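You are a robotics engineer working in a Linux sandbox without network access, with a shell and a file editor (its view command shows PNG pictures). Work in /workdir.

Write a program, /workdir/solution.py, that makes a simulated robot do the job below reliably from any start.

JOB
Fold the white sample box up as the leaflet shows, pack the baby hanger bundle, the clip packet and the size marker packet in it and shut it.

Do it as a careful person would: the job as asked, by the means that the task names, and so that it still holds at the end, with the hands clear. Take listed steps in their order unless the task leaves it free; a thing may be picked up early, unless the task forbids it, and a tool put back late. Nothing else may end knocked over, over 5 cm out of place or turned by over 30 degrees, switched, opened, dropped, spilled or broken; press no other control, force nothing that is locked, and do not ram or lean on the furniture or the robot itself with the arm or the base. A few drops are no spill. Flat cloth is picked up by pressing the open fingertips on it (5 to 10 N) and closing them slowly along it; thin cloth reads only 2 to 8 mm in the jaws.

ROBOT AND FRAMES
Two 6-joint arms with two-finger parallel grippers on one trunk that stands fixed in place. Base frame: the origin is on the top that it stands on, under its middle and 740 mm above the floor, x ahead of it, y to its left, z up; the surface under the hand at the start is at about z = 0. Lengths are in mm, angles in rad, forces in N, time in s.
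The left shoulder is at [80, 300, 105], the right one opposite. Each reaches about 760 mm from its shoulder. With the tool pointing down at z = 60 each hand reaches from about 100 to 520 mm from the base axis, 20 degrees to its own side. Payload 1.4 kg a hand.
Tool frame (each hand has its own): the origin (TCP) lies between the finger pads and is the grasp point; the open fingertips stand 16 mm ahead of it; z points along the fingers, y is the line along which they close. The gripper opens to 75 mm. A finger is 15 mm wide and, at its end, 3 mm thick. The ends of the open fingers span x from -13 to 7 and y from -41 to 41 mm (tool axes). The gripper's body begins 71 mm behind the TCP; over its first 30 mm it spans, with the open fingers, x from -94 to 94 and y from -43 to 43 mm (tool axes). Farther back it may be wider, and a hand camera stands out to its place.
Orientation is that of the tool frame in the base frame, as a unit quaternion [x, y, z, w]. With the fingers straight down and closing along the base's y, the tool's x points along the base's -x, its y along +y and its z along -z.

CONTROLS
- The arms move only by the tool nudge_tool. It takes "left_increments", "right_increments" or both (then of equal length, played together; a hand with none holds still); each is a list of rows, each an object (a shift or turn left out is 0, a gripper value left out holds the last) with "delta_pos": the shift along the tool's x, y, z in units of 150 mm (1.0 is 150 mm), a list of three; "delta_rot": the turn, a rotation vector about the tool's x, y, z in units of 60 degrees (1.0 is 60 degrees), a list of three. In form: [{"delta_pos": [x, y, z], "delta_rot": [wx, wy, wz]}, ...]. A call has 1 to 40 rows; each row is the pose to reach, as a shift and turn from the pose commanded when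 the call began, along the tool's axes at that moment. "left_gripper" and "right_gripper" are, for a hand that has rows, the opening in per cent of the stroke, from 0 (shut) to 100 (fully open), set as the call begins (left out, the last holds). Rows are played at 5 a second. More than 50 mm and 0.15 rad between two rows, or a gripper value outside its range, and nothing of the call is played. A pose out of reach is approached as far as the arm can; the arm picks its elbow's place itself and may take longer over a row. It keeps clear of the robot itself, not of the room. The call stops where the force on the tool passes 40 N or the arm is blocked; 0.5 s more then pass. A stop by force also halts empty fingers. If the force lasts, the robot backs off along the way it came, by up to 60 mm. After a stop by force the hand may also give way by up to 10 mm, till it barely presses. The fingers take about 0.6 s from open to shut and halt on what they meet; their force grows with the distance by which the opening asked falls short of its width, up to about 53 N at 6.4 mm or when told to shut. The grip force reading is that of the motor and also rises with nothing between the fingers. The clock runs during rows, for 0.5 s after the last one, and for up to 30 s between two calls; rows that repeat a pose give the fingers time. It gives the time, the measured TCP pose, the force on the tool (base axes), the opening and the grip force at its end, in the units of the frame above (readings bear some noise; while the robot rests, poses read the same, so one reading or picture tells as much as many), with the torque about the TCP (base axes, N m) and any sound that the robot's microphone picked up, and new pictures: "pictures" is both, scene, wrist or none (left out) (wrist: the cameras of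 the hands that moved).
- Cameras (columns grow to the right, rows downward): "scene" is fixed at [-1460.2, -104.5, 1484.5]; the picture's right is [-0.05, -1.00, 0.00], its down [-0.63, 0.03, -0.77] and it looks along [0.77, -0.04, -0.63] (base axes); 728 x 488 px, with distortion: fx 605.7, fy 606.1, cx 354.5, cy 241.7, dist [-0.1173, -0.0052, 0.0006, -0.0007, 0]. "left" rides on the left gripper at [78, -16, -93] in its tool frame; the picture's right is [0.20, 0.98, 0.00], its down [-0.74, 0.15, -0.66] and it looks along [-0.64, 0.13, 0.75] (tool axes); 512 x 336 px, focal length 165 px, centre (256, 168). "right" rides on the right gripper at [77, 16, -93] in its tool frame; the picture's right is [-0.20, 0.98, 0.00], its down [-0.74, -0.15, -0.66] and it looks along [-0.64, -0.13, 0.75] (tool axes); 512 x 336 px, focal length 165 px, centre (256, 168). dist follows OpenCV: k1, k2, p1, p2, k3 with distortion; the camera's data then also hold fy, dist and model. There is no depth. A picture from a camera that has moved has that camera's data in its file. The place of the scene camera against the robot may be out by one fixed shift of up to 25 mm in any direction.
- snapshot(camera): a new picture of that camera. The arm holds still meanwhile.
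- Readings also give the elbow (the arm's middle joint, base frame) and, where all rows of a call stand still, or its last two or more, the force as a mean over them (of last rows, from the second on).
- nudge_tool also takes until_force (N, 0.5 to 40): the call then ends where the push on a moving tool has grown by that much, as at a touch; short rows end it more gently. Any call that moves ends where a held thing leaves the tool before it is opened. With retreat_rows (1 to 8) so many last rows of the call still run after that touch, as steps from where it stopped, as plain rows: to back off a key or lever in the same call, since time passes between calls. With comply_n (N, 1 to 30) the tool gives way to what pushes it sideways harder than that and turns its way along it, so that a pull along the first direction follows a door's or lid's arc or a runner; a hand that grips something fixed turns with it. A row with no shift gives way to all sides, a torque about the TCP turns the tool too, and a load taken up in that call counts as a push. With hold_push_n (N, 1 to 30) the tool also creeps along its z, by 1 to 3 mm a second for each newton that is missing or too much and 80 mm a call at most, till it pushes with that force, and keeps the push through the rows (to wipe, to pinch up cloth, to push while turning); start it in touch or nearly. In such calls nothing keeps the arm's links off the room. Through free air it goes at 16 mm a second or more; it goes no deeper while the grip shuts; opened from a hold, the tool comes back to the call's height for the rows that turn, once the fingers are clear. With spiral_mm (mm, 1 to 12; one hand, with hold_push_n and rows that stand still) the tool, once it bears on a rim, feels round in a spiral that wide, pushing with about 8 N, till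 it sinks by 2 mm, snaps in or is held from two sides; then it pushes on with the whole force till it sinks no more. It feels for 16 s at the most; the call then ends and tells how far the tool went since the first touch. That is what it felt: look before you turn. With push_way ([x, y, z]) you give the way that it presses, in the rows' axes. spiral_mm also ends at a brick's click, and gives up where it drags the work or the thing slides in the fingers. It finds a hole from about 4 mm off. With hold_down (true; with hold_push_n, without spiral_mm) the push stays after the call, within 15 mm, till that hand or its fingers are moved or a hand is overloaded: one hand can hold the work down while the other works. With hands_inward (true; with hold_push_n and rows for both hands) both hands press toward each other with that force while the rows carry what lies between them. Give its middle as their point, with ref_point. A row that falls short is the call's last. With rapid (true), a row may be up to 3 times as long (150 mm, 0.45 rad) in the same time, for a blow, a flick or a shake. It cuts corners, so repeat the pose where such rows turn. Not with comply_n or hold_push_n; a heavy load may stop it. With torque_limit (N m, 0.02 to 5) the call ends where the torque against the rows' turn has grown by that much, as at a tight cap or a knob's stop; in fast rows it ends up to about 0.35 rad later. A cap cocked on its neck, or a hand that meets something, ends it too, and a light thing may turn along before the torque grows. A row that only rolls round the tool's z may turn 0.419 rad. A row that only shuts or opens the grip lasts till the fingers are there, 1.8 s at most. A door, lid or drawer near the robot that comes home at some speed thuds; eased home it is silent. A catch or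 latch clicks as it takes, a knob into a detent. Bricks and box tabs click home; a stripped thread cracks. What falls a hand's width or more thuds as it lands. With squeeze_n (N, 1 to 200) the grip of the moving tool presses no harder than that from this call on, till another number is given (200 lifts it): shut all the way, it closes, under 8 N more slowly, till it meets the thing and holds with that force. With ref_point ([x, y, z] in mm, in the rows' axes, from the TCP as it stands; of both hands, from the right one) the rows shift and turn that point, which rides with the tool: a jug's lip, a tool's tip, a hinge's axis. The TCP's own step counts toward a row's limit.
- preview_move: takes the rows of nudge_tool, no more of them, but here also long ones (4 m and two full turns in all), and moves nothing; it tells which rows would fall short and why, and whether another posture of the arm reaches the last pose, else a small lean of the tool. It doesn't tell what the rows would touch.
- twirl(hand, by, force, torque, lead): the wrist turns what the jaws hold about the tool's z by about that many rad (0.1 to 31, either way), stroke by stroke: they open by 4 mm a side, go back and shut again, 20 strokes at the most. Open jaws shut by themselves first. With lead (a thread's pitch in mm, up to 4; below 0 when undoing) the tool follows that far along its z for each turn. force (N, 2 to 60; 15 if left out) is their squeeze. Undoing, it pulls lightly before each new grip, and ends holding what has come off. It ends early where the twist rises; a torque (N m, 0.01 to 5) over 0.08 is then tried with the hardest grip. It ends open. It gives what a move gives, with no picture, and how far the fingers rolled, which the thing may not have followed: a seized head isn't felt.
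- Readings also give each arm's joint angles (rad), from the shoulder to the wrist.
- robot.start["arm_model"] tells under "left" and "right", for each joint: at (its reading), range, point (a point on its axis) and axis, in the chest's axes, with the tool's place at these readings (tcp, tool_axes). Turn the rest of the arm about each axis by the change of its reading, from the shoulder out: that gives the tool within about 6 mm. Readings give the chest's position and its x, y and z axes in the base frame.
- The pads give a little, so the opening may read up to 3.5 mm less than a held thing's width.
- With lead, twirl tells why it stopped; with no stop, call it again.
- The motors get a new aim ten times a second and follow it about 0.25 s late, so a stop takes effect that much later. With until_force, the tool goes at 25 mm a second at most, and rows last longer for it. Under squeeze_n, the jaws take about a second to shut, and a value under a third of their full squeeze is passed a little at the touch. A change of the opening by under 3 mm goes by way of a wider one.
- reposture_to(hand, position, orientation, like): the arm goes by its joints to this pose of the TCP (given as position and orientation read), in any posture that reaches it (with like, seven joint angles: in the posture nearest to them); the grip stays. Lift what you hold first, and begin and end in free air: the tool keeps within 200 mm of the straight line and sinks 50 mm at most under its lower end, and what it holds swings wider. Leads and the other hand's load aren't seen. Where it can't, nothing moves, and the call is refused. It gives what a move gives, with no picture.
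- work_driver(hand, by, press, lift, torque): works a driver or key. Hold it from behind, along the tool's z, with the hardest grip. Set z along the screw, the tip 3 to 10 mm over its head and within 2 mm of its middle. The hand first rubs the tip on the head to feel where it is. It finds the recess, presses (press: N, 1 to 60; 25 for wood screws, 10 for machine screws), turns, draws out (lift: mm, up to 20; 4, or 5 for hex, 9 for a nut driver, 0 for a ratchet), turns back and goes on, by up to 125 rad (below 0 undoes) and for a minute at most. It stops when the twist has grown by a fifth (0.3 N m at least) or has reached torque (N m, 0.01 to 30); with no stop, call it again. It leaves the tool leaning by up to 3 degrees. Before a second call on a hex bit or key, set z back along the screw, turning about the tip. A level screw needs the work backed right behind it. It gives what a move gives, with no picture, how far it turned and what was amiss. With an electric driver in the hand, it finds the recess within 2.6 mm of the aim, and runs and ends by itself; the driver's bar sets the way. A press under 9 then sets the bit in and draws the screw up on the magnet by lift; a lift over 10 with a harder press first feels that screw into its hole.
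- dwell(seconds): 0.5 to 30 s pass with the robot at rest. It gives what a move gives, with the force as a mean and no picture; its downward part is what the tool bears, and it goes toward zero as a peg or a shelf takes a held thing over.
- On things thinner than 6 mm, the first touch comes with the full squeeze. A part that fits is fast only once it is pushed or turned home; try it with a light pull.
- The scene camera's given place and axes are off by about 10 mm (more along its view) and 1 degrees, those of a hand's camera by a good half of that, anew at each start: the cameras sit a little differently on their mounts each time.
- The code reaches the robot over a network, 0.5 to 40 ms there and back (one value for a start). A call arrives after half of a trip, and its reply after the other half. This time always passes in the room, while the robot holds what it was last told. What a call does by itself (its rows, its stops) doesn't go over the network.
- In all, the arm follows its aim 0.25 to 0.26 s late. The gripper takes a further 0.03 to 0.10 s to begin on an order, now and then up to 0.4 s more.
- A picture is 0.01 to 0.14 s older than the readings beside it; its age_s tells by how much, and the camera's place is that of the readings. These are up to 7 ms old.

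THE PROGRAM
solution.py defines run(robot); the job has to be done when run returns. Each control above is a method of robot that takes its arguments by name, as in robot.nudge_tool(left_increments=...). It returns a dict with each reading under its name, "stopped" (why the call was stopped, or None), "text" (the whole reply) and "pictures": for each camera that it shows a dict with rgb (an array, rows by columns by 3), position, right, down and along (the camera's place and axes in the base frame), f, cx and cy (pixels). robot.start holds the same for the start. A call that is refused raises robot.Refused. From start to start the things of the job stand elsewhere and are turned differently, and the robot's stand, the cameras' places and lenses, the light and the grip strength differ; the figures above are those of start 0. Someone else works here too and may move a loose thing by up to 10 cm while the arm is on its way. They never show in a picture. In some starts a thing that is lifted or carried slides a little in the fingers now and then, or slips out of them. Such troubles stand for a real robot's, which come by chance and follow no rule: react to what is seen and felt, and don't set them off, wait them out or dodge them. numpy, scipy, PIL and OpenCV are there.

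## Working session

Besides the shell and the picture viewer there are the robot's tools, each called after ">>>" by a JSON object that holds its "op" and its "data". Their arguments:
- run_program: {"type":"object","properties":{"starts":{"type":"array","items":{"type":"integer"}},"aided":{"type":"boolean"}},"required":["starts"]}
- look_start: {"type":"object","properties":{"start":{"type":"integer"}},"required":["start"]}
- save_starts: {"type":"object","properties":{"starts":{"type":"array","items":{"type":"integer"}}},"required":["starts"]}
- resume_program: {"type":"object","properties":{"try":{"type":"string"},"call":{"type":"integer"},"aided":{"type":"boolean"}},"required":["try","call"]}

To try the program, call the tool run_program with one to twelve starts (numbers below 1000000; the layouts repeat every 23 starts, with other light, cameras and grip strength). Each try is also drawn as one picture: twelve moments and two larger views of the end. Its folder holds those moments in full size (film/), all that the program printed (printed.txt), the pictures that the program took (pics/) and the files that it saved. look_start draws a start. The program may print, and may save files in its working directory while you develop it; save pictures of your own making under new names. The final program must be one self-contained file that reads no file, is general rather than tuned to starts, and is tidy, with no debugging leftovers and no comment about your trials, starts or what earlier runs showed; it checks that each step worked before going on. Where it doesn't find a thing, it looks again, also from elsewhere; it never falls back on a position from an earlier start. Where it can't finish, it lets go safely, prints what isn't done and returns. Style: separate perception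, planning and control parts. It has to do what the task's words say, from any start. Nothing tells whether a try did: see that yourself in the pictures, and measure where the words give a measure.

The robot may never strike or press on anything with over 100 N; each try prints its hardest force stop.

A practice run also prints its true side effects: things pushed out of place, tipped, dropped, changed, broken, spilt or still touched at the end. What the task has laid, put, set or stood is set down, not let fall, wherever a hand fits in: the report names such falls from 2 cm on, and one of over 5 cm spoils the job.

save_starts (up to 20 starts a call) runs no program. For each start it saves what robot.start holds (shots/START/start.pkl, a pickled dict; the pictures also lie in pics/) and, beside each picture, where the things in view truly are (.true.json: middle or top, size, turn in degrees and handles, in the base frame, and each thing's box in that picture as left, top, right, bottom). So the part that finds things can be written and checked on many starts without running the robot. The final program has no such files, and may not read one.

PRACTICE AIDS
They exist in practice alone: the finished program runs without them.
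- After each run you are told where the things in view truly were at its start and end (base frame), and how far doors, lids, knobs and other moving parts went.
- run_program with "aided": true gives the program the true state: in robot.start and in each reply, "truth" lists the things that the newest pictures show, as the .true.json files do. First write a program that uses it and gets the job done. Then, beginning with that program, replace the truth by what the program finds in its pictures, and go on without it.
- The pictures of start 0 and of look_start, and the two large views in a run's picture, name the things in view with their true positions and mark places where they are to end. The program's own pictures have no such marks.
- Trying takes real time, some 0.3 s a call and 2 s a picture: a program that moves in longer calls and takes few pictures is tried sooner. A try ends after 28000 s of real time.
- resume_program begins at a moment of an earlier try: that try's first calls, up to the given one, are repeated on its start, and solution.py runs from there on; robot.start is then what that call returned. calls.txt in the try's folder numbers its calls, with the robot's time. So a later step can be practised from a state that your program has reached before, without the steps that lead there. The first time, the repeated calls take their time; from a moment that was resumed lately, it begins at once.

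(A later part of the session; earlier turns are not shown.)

```bash
cd /workdir; wc src/*.py; cat dev.sh; cat exp/y1.py
```

```text
   404   2125  16430 src/a_geometry.py
   494   3243  27978 src/b_perception.py
   836   5207  42294 src/c_planning.py
   206   1076   9807 src/d_control.py
   155    858   8202 src/e_looking.py
   418   2402  22987 src/f_skills.py
   185    755   8071 src/g_job.py
  2698  15666 135769 total
#!/bin/sh
# usage: dev.sh "python statements for CFG" [experiment file]
cd /workdir; cat src/[a-g]_*.py exp/dev.py $2 > solution.py; echo "CFG.update($1)" >> solution.py; python3 -m py_compile solution.py
def experiment(job):
    w,rig,H=job.world,job.rig,job.hands
    rig.recover_commands(['right']);D.th={k:v for k,v in D.th.items() if k=='leaflet'}
    rig.robot.snapshot(camera='scene');H.right.stay(opening=30,hold=2);H.right.move(shift(z=55)@H.right.aim)
    for c in('scene','right','left'): rig.robot.snapshot(camera=c)
    say({n:t['now'] for n,t in D.th.items() if 'now' in t},[(n,UV(true_place(n))) for n in ITEMS if n in D.th])
    w.box=true_box().folded({n:v for n,v in (dict.fromkeys(SIDES+FRONT+WINGS+BACK_EARS,88)|{'tuck':58}).items() if n not in D.th}|dict.fromkeys(FRONT_EARS,89))
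    w.items={n:true_place(n) for n in ITEMS if n in D.th}
    job.eyes.look({'back wall':20,'tuck':20});job.bring(CLOSING_PLACE,closing_choices)
    checkpoint('a');H.push_lid();job.eyes.look({'lid':12});st=H.straddle_hinge();job.eyes.look({'lid':12});H.tuck_in(st);job.eyes.look({'lid':12,'tuck':45})
    H.press_lid();rig.wait(10);job.eyes.look({'lid':25,'tuck':95});rig.wait(20);rig.view('scene');rig.view('right');say({n:t['now'] for n,t in D.th.items() if 'now' in t},brief=True)
```

```bash
cd /workdir; cat src/f_skills.py src/g_job.py
```

```text
# ======================================================================================
# Control: what the hands do to the box and the things
# ======================================================================================

TOUCH = 4.0


class Hands:
    """Single actions. Each ends with the hand clear of the box, and notes what it expects to have done."""

    def __init__(self, rig, eyes):
        self.rig, self.eyes, self.world = rig, eyes, rig.world
        self.left, self.right = rig.arms['left'], rig.arms['right']

    def choose(self, choice, alone=False):
        cost, option = choice.best(self.world, alone=alone)
        if cost >= 1000:
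            raise Failure(f'the {choice.hand} hand cannot reach where it is needed')
        return option

    def approach(self, tool, opening):
        self.right.travel(tool, opening)
        self.eyes.glance('right')

    def expect(self, angles):
        self.world.box = self.world.box.folded(angles)

    def pinch(self, most=8.0, squeeze=FULL_SQUEEZE):
        """Shut the right hand on card."""
        self.right.stay(opening=0, squeeze=squeeze, hold=3 if squeeze == FULL_SQUEEZE else 5)
        if self.right.opening > most:
            raise Failure('the jaws did not shut on the card')

    def back_off(self, arm):
        """Let go of whatever a hand holds or presses on, and draw it back."""
        if arm.pushing:
            arm.stay()
        if arm.tool[2, 3] < 110:
            arm.stay(opening=min(STROKE, arm.opening + 22), hold=2)
            ways = [shift(z=up) @ arm.aim @ shift(z=-back) for up, back in ((25, 45), (0, 50), (0, 30), (0, 10))]
            arm.move(next((way for way in ways if joint_margin(joints_for(arm.hand, way)) > 2), arm.aim), speed=70)

    def let_go(self):
        """After a trouble: draw the hands back as far as they will go. A fingertip on the flat lid may stay."""
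        for arm in (self.right, self.left):
            if arm is self.right or arm.opening > 2 or arm.tool[2, 3] > 30:
                with contextlib.suppress(Failure):
                    self.back_off(arm)

    def lift_off(self, arm):
        if arm.pushing:
            arm.stay()
        if arm.tool[2, 3] < 40:
            arm.move(shift(z=35) @ arm.aim)

    def rest(self, arm):
        if travel_cost(rest_posture(arm.hand), arm.goal) > 0.05:
            self.lift_off(arm)
            arm.travel(rest_posture(arm.hand), STROKE)

    def pin(self):
        """The left hand presses on the flat lid and stays there."""
        arm, box = self.left, self.world.box
        if not arm.pushing:
            spot, pitch = self.choose(pin_choice(box))
            tool = reaching('left', apply(box.place, (*spot, CARD)), pitch)
            if gap(tool, arm.tool)[0] > 20:
                self.lift_off(arm)
                arm.travel(shift(z=30) @ tool, 0)
                arm.move(shift(z=-8) @ tool, speed=35)
            arm.move(tool, push=(-PIN_FORCE * Z, FINGERTIP), hold=1)

    def persist(self, action, *arguments, **options):
        """Go on with a move of the right hand that is stopped only because card snaps or slides along its fingers."""
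        pinned = self.left.pushing
        for _ in range(3):
            try:
                return action(*arguments, **options)
            except Stopped:
                if pinned:
                    self.pin()
        return action(*arguments, **options)

    def level(self, style, crease, tilt, opening):
        """Tilt the pressing hand till both fingertips bear, or the outer one would miss a flat edge. Gives the tilt."""
        arm, last = self.right, 0.0
        for _ in range(6):
            arm.move(style.stroking(crease, tilt, opening), push=style.pressing(PRESS, opening), hold=1)
            force, moment = crease[:3, :3].T @ arm.force, 1000 * crease[:3, :3].T @ arm.moment
            balance = (moment[0] - FINGERTIP[2] * force[1]) / max(force[2], 5.0) / (opening / 2 + 1.5)
            if -0.7 < balance < 0.55 or last * balance < 0:
                break
            tilt, last = tilt + 0.7 * np.sign(balance), balance
        return tilt

    def roll_up(self, style, crease, length, now, top):
        """One fingertip presses by a crease, the other takes the panel's edge, and the hand rolls inward.
        Tells whether the edge stayed on the finger."""
        arm, span, flat = self.right, length * cosd(now), now < 15
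        opening, tilt = min(STROKE, span + 12 + min(now, 8)), -2.7 * flat
        push, held = style.pressing(PRESS, span), False
        arm.stay(opening=opening)
        arm.land(style.stroking(crease, tilt, opening), crease[:3, 1])
        with contextlib.suppress(Stopped):
            if flat:
                tilt = self.level(style, crease, tilt, opening)
            else:
                arm.stay(push=push)
            self.persist(arm.move, style.stroking(crease, tilt, span + (2 if flat else -8)), opening=0, squeeze=17,
                         push=push, hold=5)
            if flat and arm.opening > span - 14:
                tilt = min(top, 25)
                arm.move([style.stroking(crease, angle, span + 2) for angle in (2, 8, tilt)], spin=25, push=push)
            held = arm.opening > (span - 14 if flat else 1)
            while held and tilt < (top if arm.opening > 12 else 38):
                tilt = min(top if arm.opening > 12 else 38, tilt + 20)
                arm.move(style.stroking(crease, tilt, arm.opening + 2, -1), spin=25, push=push)
                held = arm.opening > 1
            self.rig.wait(2 if held else 0.5)
            if held and arm.opening < 12:
                tilt = -3
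                arm.move(style.stroking(crease, tilt, 3), spin=25, push=(-TOUCH * Z, FINGERTIP))
            arm.stay(push=style.pressing(TOUCH, arm.opening))
        arm.move(style.tool(crease, -3, 9, tilt, STROKE), opening=STROKE, speed=70, hold=1)
        arm.move([style.tool(crease, -5, 25, 0.7 * tilt, STROKE), style.tool(crease, -3, 25 if top < 30 else length + 20, 0, STROKE)])
        return held

    def stroke(self, name, top=58):
        """Lift a lying panel further. A short stroke first raises the edge of flat card, so that it can be taken well."""
        box, length = unrolled(self.world.box, name), PANELS[name].length
        style, crease, now = self.choose(stroke_choice(box, name)), box.crease(name), box.angles[name]
        self.approach(style.tool(crease, -3, 22 + length * sind(now), 0, STROKE), STROKE)
        if now < 8:
            any(self.roll_up(style, crease, length, 0, 27) for _ in range(2))
        self.roll_up(style, crease, length, max(now, 8), top)
        self.world.box = box.folded({name: 35 if now < 15 else max(now + 5, 58)})

    def take_panel(self, style, name, radius):
        """Grip a raised panel with the fingers in line with it. Gives the angle at which it is then held."""
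        box, length = self.world.box, PANELS[name].length
        now, crease = box.angles[name], box.crease(name)
        angle = max(now, min(now + 22, 72))
        self.approach(style.holding(crease, angle, length + 24), 34 + 2 * length * sind(angle - now) / 1.5)
        self.right.move(style.holding(crease, angle, radius), speed=60)
        self.pinch()
        return angle

    def leave_panel(self, style, name, angle):
        self.expect({name: angle})
        self.right.stay(opening=24, hold=1)
        self.right.move(style.holding(self.world.box.crease(name), angle, PANELS[name].length + 28))

    def bend_side(self, name):
        """Fold a raised side far over, so that it stands upright when it has sprung back."""
        arm, crease = self.right, self.world.box.crease(name)
        style = self.choose(side_choice(self.world.box, name))
        first = self.take_panel(style, name, SIDE_GRIP)
        over = SIDE_OVER + (6 if first > 76 else 0)
        arm.move([style.holding(crease, first + share * (over - first), SIDE_GRIP, 4 * share)
                  for share in np.linspace(0.2, 1, 5)], push=(-3 * Z, FINGERTIP), hold=1)
        self.rig.wait(8)
        arm.move([style.holding(crease, angle, SIDE_GRIP) for angle in np.linspace(over, 86, 4)[1:]])
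        self.leave_panel(style, name, 86)

    def bend_wing(self, name):
        arm, crease = self.right, self.world.box.crease(name)
        style = self.choose(wing_choice(self.world.box, name))
        first = self.take_panel(style, name, WING_GRIP)
        arm.move([style.holding(crease, angle, WING_GRIP) for angle in np.linspace(first, 90 + WING_TILT, 5)[1:]],
                 spin=25, push=(-3 * Z, FINGERTIP))
        arm.move(wing_pressed(style, crease), opening=WING_OPENING, speed=25, push=(-9 * Z, FINGERTIP), hold=3)
        self.rig.wait(6)
        arm.move([style.holding(crease, angle, WING_GRIP) for angle in (135, 115, 95)])
        self.leave_panel(style, name, 91)

    def bend_ear(self, name):
        arm, box = self.right, self.world.box
        way, now = self.choose(ear_choice(box, name)), box.angles[name]
        first, final = now + way.askew, way.end == EAR_OVER
        self.approach(way.tool(box, name, now, -14, way.askew), 40 + way.askew)
        arm.move(way.tool(box, name, now, 30, way.askew), speed=60)
        arm.move(way.tool(box, name, first), opening=0, hold=3)
        arm.move([way.tool(box, name, angle) for angle in np.linspace(first, way.end + 2, 8)[1:]], hold=1)
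        if final:
            self.rig.wait(4)
        rest = max(ear_rest(way.end), first)
        arm.move([way.tool(box, name, angle) for angle in np.linspace(way.end, rest, 4)[1:]])
        arm.stay(opening=20, hold=1)
        arm.move(way.tool(box, name, rest, -16))
        self.expect({name: rest})

    def break_front(self):
        """Bend the front wall's crease for the first time, as in a stroke."""
        arm, box = self.right, self.world.box
        style, crease, inward = self.choose(break_choice(box)), box.crease('front wall'), box.place[:3, 1]
        self.approach(style.tool(crease, behind_inner_wall(box), 72, 0, STROKE), STROKE)
        arm.move(style.tool(crease, behind_inner_wall(box), 20, 0, STROKE), speed=60)
        arm.move(style.tool(crease, 5, 10, 0, STROKE), speed=60, push=(1.5 * inward, FINGERTIP))
        arm.move(style.tool(crease, -7, 1.5, 0, STROKE), speed=40, push=(2 * inward - 2 * Z, FINGERTIP))
        push = style.pressing(PRESS + 1, 63)
        arm.stay(push=push)
        self.persist(arm.move, style.stroking(crease, 0, 63), opening=0, squeeze=16, push=push, hold=6)
        with contextlib.suppress(Stopped):
            for tilt, hold in ((19, 0), (31, 0), (42, 12)):
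                if arm.opening > 48:
                    arm.move(style.stroking(crease, tilt, arm.opening + 2), spin=25, push=push, hold=hold)
            if arm.opening > 48:
                arm.move(style.stroking(crease, 20, arm.opening + 2), push=style.pressing(8, 63))
            arm.stay(push=style.pressing(2, 63))
        arm.move(style.tool(crease, -3, 6, 18, STROKE), opening=STROKE, hold=2)
        arm.move([style.tool(crease, 8, 14, 10, STROKE), style.tool(crease, 22, 95, 5, STROKE)])
        self.expect({'front wall': 20})

    def raise_front(self):
        """Stand the front wall up against the ears by its inner wall."""
        arm, box = self.right, self.world.box
        style, steps, force = self.choose(front_choice(box)), front_raising(box), np.zeros(3)
        self.approach(holding_front(style, box, *steps[0], 66), 60)
        arm.move(holding_front(style, box, *steps[0]), speed=60)
        self.pinch()
        for step in steps[1:]:
            force = arm.follow(holding_front(style, box, *step), force, 6, speed=50, spin=25)
        arm.stay(push=(force, FINGERTIP))
        self.rig.wait(6)
        arm.move([holding_front(style, box, 68, 126), holding_front(style, box, 48, 112)], speed=50)
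        arm.stay(opening=24, hold=1)
        arm.move(holding_front(style, box, 48, 112, 72))
        self.expect({'front wall': 47, 'wall top': 8, 'inner wall': 56})

    def roll_inner_wall(self):
        """Push the inner wall over the ears, squeeze the double wall and press on it till the tabs click home."""
        arm, box = self.right, self.world.box
        style, crease, force = self.choose(roll_choice(box)), box.crease('front wall'), np.zeros(3)
        first, *tools = rolling_tools(style, box)
        self.approach(first, ROLL_OPENING)
        for tool in tools:
            force = self.persist(arm.follow, tool, force, 14, style.inner(ROLL_OPENING), speed=50, hold=1)
        for width, height, tilt in ((31, 48, -4), (26, 41, -3), (21, 35, -2), (16, 30, -1), (10, 27, 0)):
            force = self.persist(arm.follow, style.tool(crease, 1.5 - width, height, tilt, width), force, 16,
                                 style.inner(width), speed=25, opening=width if width > 10 else 0, hold=2)
        clicks = self.rig.clicks
        for _ in range(3 if apply(arm.tool, FINGERTIP)[2] < 42 and arm.opening < 24 else 0):
            arm.stay(opening=24, hold=1)
            arm.move([straddling(style, box, 24, 25, 0.2), straddling(style, box, 24, 27, 1)], speed=60)
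            self.persist(arm.move, straddling(style, box, 10, 25, 1), opening=0, squeeze=10, hold=8)
            self.persist(arm.move, straddling(style, box, 10, 18, 1), hold=1)
            for push, hold in ((18, 3), (26, 3), (32, 18)):
                self.persist(arm.stay, push=(-push * Z, PALM), hold=hold)
            self.persist(arm.stay, opening=10.2, squeeze=10, push=(-32 * Z, PALM), hold=6)
            self.persist(arm.move, shift(z=9) @ arm.aim, hold=1)
            if self.rig.clicks >= clicks + 2:
                break
        arm.stay(opening=40, hold=2)
        arm.move(shift(z=65) @ arm.aim)
        latched = {name: 89.5 for name in FRONT + FRONT_EARS + SIDES}
        self.expect(latched if self.rig.clicks > clicks else {'front wall': 55, 'wall top': 25, 'inner wall': 75})

    def take_wall(self, style, name):
        box = self.world.box
        self.approach(wall_tool(style, box, name, 84), 36 + max(0.0, 72 - box.angles[name]))
        self.right.move(wall_tool(style, box, name), speed=60)
        self.pinch(*((16, 25) if name == 'front wall' else ()))

    def leave_wall(self, style, name):
        self.right.stay(opening=28, hold=1)
        self.right.move(wall_tool(style, self.world.box, name, 86))

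    def slide(self, goal):
        """Slide the box by one of its sides toward a place, as far as one grip will take it."""
        box = self.world.box
        self.rest(self.left)
        name, style, route = plan_carry(self.world, box, box_route(self.world, box, goal))
        self.take_wall(style, name)
        self.right.move([wall_tool(style, box.moved(place), name) for place in route], speed=70, spin=20, hold=1)
        self.world.box = box.moved(route[-1])
        self.leave_wall(style, name)

    def swing_lid(self, way, last):
        """The left fingertips push the lid over; they also press toward its hinge, so as not to slide off the tuck."""
        box, force = self.world.box, np.zeros(3)
< truncated lines 283-299 >
...y, SWING_RAISED)
        self.rig.wait(6)
        self.left.move([way.tool(box, swing) for swing in np.linspace(SWING_RAISED, SWING_REST, 5)[1:]], speed=90)
        self.world.box = box.swung(SWING_REST)
        self.left.move(shift(*25 * box.place[:3, 1] - 20 * Z) @ way.start(self.world.box))
        self.right.stay()
        self.right.move(shift(z=80) @ tool)

    def push_lid(self):
        """The left hand swings the lid over while the right one keeps the box from sliding, and stays on it."""
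        box = self.world.box
        style, way = self.choose(stop_choice(box)), self.choose(lid_choice(box, SWING_OVER), alone=True)
        self.approach(stop_tool(style, box, 35), 0)
        self.right.move(stop_tool(style, box), speed=50)
        self.swing_lid(way, SWING_OVER - 6)
        self.right.move(stop_tool(style, box, 35), speed=50)
        self.world.box = box.swung(SWING_OVER)

    def straddle_hinge(self):
        """The right hand holds the lid while the left one changes over to the hinge, and stays there."""
        box, backward = self.world.box, self.world.box.place[:3, 1]
        slant, style = self.choose(takeover_choice(box)), self.choose(astride_choice(box), alone=True)
        self.right.travel(lid_touch(box, slant, 30), 0)
        self.right.move(lid_touch(box, slant, -3), speed=50, push=(-Z, FINGERTIP))
        self.left.move(shift(*45 * Z + 30 * backward) @ self.left.aim, speed=70)
        self.world.box = box = box.swung(SWING_BEND)
        self.right.move(lid_touch(box, slant), speed=50, push=(-1.5 * Z, FINGERTIP))
        self.left.travel(shift(*20 * backward + 25 * Z) @ astride(style, box), ASTRIDE_OPENING)
        force, tip = np.zeros(3), style.inner(ASTRIDE_OPENING)
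        for back, up in ((8, 10), (-3, 5), (-3, 0)):
            force = self.left.follow(shift(*back * backward + up * Z) @ astride(style, box), force, 5, tip, speed=40, hold=1)
        self.right.move(lid_touch(box, slant, 40), speed=30)
        self.hold_lid(style, box, force - 2 * Z)
        return style

    def hold_lid(self, style, box, force):
        """The left hand, astride the hinge, presses the lid down to where a box has it. Gives the force for that."""
        for _ in range(2):
            force = self.left.follow(astride(style, box), force, 14, style.inner(ASTRIDE_OPENING), (Z,), speed=30, hold=1)
        return force

    def tuck_in(self, holding):
        """The right hand pushes the tuck back till it hangs inside the front wall, and both hands lower the lid."""
        box, backward = self.world.box, self.world.box.place[:3, 1]
        style, push, press, stop = self.choose(tuck_choice(box)), np.zeros(3), -4 * Z - 3 * backward, apply(self.left.tool, FINGERTIP)
        self.right.travel(tuck_tool(style, box, 20), 0)
        steps = [(angle, box.swing) for angle in np.linspace(box.angles['tuck'], TUCK_BENT, 5)]
        for angle, swing in steps + [(TUCK_BENT, swing) for swing in np.linspace(box.swing, SWING_IN, 4)]:
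            slid = (apply(self.left.tool, FINGERTIP) - stop) @ backward
            step = box.folded({'tuck': angle}).swung(swing)
            push = self.right.follow(shift(*slid * backward) @ tuck_tool(style, step), push, 11, ways=(backward, Z), speed=40, hold=1)
            if swing > box.swing:
                press = self.hold_lid(holding, step, press)
        self.right.move(shift(*-45 * backward + 20 * Z) @ self.right.aim, speed=50)
        self.world.box = step.folded({'tuck': 97.0})

    def press_lid(self):
        """Press the lid home, and keep it there for a while, so that its crease sets."""
        arm, box = self.right, self.world.box
        style = self.choose(press_choice(box))
        arm.travel(lid_pressed(style, box, 25), LID_OPENING)
        arm.move(lid_pressed(style, box), speed=40, push=(-2 * Z, FINGERTIP))
        self.left.move(shift(*25 * box.place[:3, 1] + 50 * Z) @ self.left.aim, speed=60)
        self.world.box = box = box.folded({'tuck': 90.0}).swung(180)
        arm.move(lid_pressed(style, box), speed=25, push=(-5 * Z, FINGERTIP), hold=1)
        arm.stay(push=(-14 * Z, FINGERTIP), hold=1)
        self.rig.wait(8)
        arm.stay()
        arm.move(shift(z=55) @ arm.aim, speed=40)

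    def hover(self, arm, name, targets, dislikes):
        """Go above a thing and look at it, till the hand stands right for it. Gives the grip and the target."""
        world = self.world
        for _ in range(4):
            before = world.items[name]
            style, index = self.choose(transfer_choice(world, arm.hand, name, before, targets, dislikes))
            arm.travel(item_tool(style, name, before, HOVER), item_opening(name))
            self.eyes.check(arm.hand, name)
            if np.all(np.less(gap(before, world.items[name]), (14, 12))):
                return style, targets[index]
        raise Failure(f'the {name} does not stay where it is seen')

    def transfer(self, arm, name, targets, dislikes=None):
        """Pick a thing up and set it down at one of the targets."""
        world, item = self.world, ITEMS[name]
        style, target = self.hover(arm, name, targets, dislikes)
        start = world.items[name]
        arm.move([item_tool(style, name, start, 35), item_tool(style, name, start)], speed=70, hold=1)
        arm.stay(opening=0, squeeze=25, hold=6)

        def check_hold():
            if not item.width / 2 - 1.5 < arm.opening < item.width + 12:
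                raise Failure(f'the {name} is not in the hand')

        check_hold()
        arm.move(item_tool(style, name, start, HOVER), speed=90)
        check_hold()
        load = apply(inverse(item_tool(style, name, np.eye(4))), outline_points(item.shape, 40.0) * (1, 1, 0))
        arm.travel(item_tool(style, name, target, HOVER), load=load)
        check_hold()
        world.items[name] = target
        arm.move(item_tool(style, name, target), speed=60, hold=1)
        arm.stay(opening=arm.opening + 13, hold=2)
        arm.move(item_tool(style, name, target, HOVER), speed=90)
        arm.stay(opening=STROKE, hold=1)
        self.eyes.check(arm.hand, name)

    def drag(self, arm, name):
        """Draw a thing nearer that lies too far off to be gripped."""
        world = self.world
        self.eyes.inspect(arm.hand, name)
        way, *slant = self.choose(drag_choice(world, arm.hand, name))
        top = apply(world.items[name], (0, ITEMS[name].grip_y, ITEM_HEIGHT))
        arm.travel(reaching(arm.hand, top + 45 * Z, *slant), 0)
        arm.move(reaching(arm.hand, top, *slant), speed=50, push=(-2 * Z, FINGERTIP))
        arm.move([reaching(arm.hand, top + share * way, *slant) for share in (0.5, 1)], speed=60,
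                 push=(1.5 * unit(way) - 4 * Z, FINGERTIP))
        arm.move(reaching(arm.hand, top + way + 55 * Z, *slant))
        world.items[name] = shift(*way) @ world.items[name]
        self.eyes.inspect(arm.hand, name)


# ======================================================================================
# The job
# ======================================================================================

FRONT_PLACE = work_place(497, -85, 47)
BACK_PLACE = work_place(520, -65, 50)
WING_PLACE = work_place(700, -85, 50)
TUCK_PLACE = work_place(600, -45, 30)
PACKING_PLACE = work_place(570, -40, 30)
CLOSING_PLACE = work_place(395, -15, 27)
PARKING_PLACE = work_place(130, 160, 0)


class Job:
    def __init__(self, rig):
        self.rig, self.world = rig, rig.world
        self.eyes = Eyes(rig)
        self.hands = Hands(rig, self.eyes)

    def steps(self):
        return [('find the box and the things', self.find_all), ('make room for the box', self.make_room),
                ('fold the sides up', self.fold_sides), ('crease the inner wall', self.crease_inner_wall),
                ('fold the front ears in', self.fold_front_ears), ('fold the front wall up', self.fold_front_wall),
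                ('roll the inner wall over', self.lock_front), ('fold the back ears in', self.fold_back_ears),
                ('fold the wings', self.fold_wings), ('fold the tuck', self.fold_tuck),
                ('fold the back wall up', self.fold_back_wall), ('pack the things', self.pack),
                ('shut the lid', self.shut)]

    def angle(self, name):
        return unrolled(self.world.box, name).angles[name]

    def until(self, done, action, check, tries):
        """Repeat an action, and a look at what it did, till a condition holds."""
        for _ in range(tries):
            if done():
                return
            try:
                action()
            except Failure as trouble:
                print(f'trying again, as {trouble}')
                self.hands.let_go()
            check()
        if not done():
            raise Failure(f'{tries} tries did not do it')

    def fold(self, name, least, action, tries, watch=()):
        """Repeat an action till a crease is seen to be folded by an angle."""
        spans = dict.fromkeys(watch, 20) | {name: 60}
        self.until(lambda: self.angle(name) >= least, action, lambda: self.eyes.look(spans), tries)

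    def bring(self, wanted, actions):
        """Slide the box to where some actions are in reach."""
        world = self.world
        goal = choose_place(world, world.box, wanted, actions)
        self.until(lambda: np.all(np.less(gap(world.box.place, goal), (16, 5))), lambda: self.hands.slide(goal),
                   self.eyes.look, 8)

    def find_all(self):
        self.eyes.survey()
        for name in ITEMS:
            if not self.eyes.spot(name, self.eyes.surveyed):
                self.eyes.search(name)

    def footprints(self):
        """The box as it lies and at the places where it will lie next, each with a margin."""
        box, later = self.world.box, dict.fromkeys(SIDES + FRONT, 90.0)
        if box.angles['back wall'] > 10:
            return [(box.folded({'back wall': 0.0}), 15.0)]
        if box.angles['front wall'] < 45:
            return [(box, 15.0), (Box(FRONT_PLACE), 35.0)]
        return [(box, 15.0), (Box(WING_PLACE, later), 50.0), (Box(TUCK_PLACE, later), 40.0)]

    def move_item(self, name, targets):
        """One move that brings a thing to one of the targets, or else nearer to the right hand."""
        world, arms = self.world, self.rig.arms
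        start = world.items[name]
        if targets and transfer_choice(world, 'right', name, start, targets).best(world, alone=True)[0] < 2 * POOR:
            self.hands.rest(arms['left'])
            return self.hands.transfer(arms['right'], name, targets)
        sights = [card_sight(view, world.errors) for view in self.eyes.surveyed if view.hand]
        spots = parking_places(world, sights, name, self.footprints(), PARKING_PLACE)
        costs = {hand: transfer_choice(world, hand, name, start, spots).best(world, alone=True)[0] for hand in HANDS}
        hand = min(HANDS, key=lambda each: min(costs[each], 2 * POOR) + np.linalg.norm(start[:3, 3] - ARM_BASE[each]) / 50)
        self.hands.rest(arms[other_hand(hand)])
        if costs[hand] < 2 * POOR:
            return self.hands.transfer(arms[hand], name, spots)
        return self.hands.drag(arms[hand], name)

    def make_room(self, fetch=False):
        """Park the things that lie in the box's way; with fetch also those that the box would cut off."""
        def clear(name):
            points = self.world.item_points(name)
            beyond_box = apply(inverse(self.world.box.place), points)[:, 1].max() < -100
            return not (fetch and beyond_box) and all(box_distance(points, box).min() > margin - 10
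                                                      for box, margin in self.footprints())

        for name in ITEMS:
            self.until(lambda: clear(name), lambda: self.move_item(name, []), lambda: None, 6)
        self.hands.rest(self.hands.left)

    def lift(self, name, least):
        self.fold(name, least, lambda: self.hands.stroke(name), 6)

    def fold_sides(self):
        """Lift the sides that are in reach, so that the box can be slid by them to where the rest is in reach."""
        costs = {name: lifting_cost(self.world, self.world.box, name) for name in SIDES}
        self.lift(min(SIDES, key=costs.get), 48)
        self.bring(FRONT_PLACE, sides_choices)
        for name in sorted(SIDES, key=self.angle):
            self.lift(name, 48)
        for name in SIDES:
            self.fold(name, 84, lambda: self.hands.bend_side(name), 3)

    def crease_inner_wall(self):
        def stroke():
            self.bring(FRONT_PLACE, front_choices)
            self.hands.stroke('inner wall')

        self.fold('inner wall', 55, stroke, 7)

    def pinned(self, action, *arguments):
        self.hands.pin()
        action(*arguments)

    def fold_ears(self, names):
        for name in names[::-1]:
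            self.fold(name, 79, lambda: self.pinned(self.hands.bend_ear, name), 5)

    def fold_front_ears(self):
        self.eyes.look(dict.fromkeys(FRONT_EARS, 30))
        self.fold_ears(FRONT_EARS)

    def fold_front_wall(self):
        self.fold('front wall', 12, lambda: self.pinned(self.hands.break_front), 3, ['inner wall'])
        self.fold('front wall', 38, lambda: self.pinned(self.hands.raise_front), 3, ['inner wall'])

    def lock_front(self):
        self.fold('front wall', 82, lambda: self.pinned(self.hands.roll_inner_wall), 4)

    def fold_back_ears(self):
        self.eyes.look(dict.fromkeys(BACK_EARS, 30))
        self.bring(BACK_PLACE, lambda box: ears_choices(box, BACK_EARS) + [pin_choice(box)])
        self.fold_ears(BACK_EARS)
        self.hands.rest(self.hands.left)

    def fold_wings(self):
        self.make_room(fetch=True)
        self.bring(WING_PLACE, lambda box: [choice(box, name) for name in WINGS for choice in (stroke_choice, wing_choice)])
        for name in WINGS[::-1]:
            self.lift(name, 46)
            self.fold(name, 86, lambda: self.hands.bend_wing(name), 3)

    def fold_tuck(self):
        self.bring(TUCK_PLACE, lambda box: [stroke_choice(box, 'tuck')])
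        self.lift('tuck', 55)

    def fold_back_wall(self):
        self.bring(PACKING_PLACE, raising_choices)
        self.fold('back wall', 20, self.hands.raise_lid, 3)

    def packed(self, name):
        points = apply(inverse(self.world.box.place), self.world.item_points(name))
        return np.all(np.abs(points[:, :2]) < (110, 88))

    def pack(self):
        for name in ITEMS:
            self.until(lambda: self.packed(name),
                       lambda: self.move_item(name, [self.world.box.place @ shift(z=CARD) @ place for place in PACKED[name]]),
                       lambda: None, 7)

    def shut(self):
        pass


def run(robot):
    job = Job(Rig(robot, World()))
    steps = job.steps()
    for index, (_, step) in enumerate(steps):
        try:
            step()
        except Failure as trouble:
            print(f'Gave up, as {trouble}. Not done: {", ".join(what for what, _ in steps[index:])}.')
            break
```

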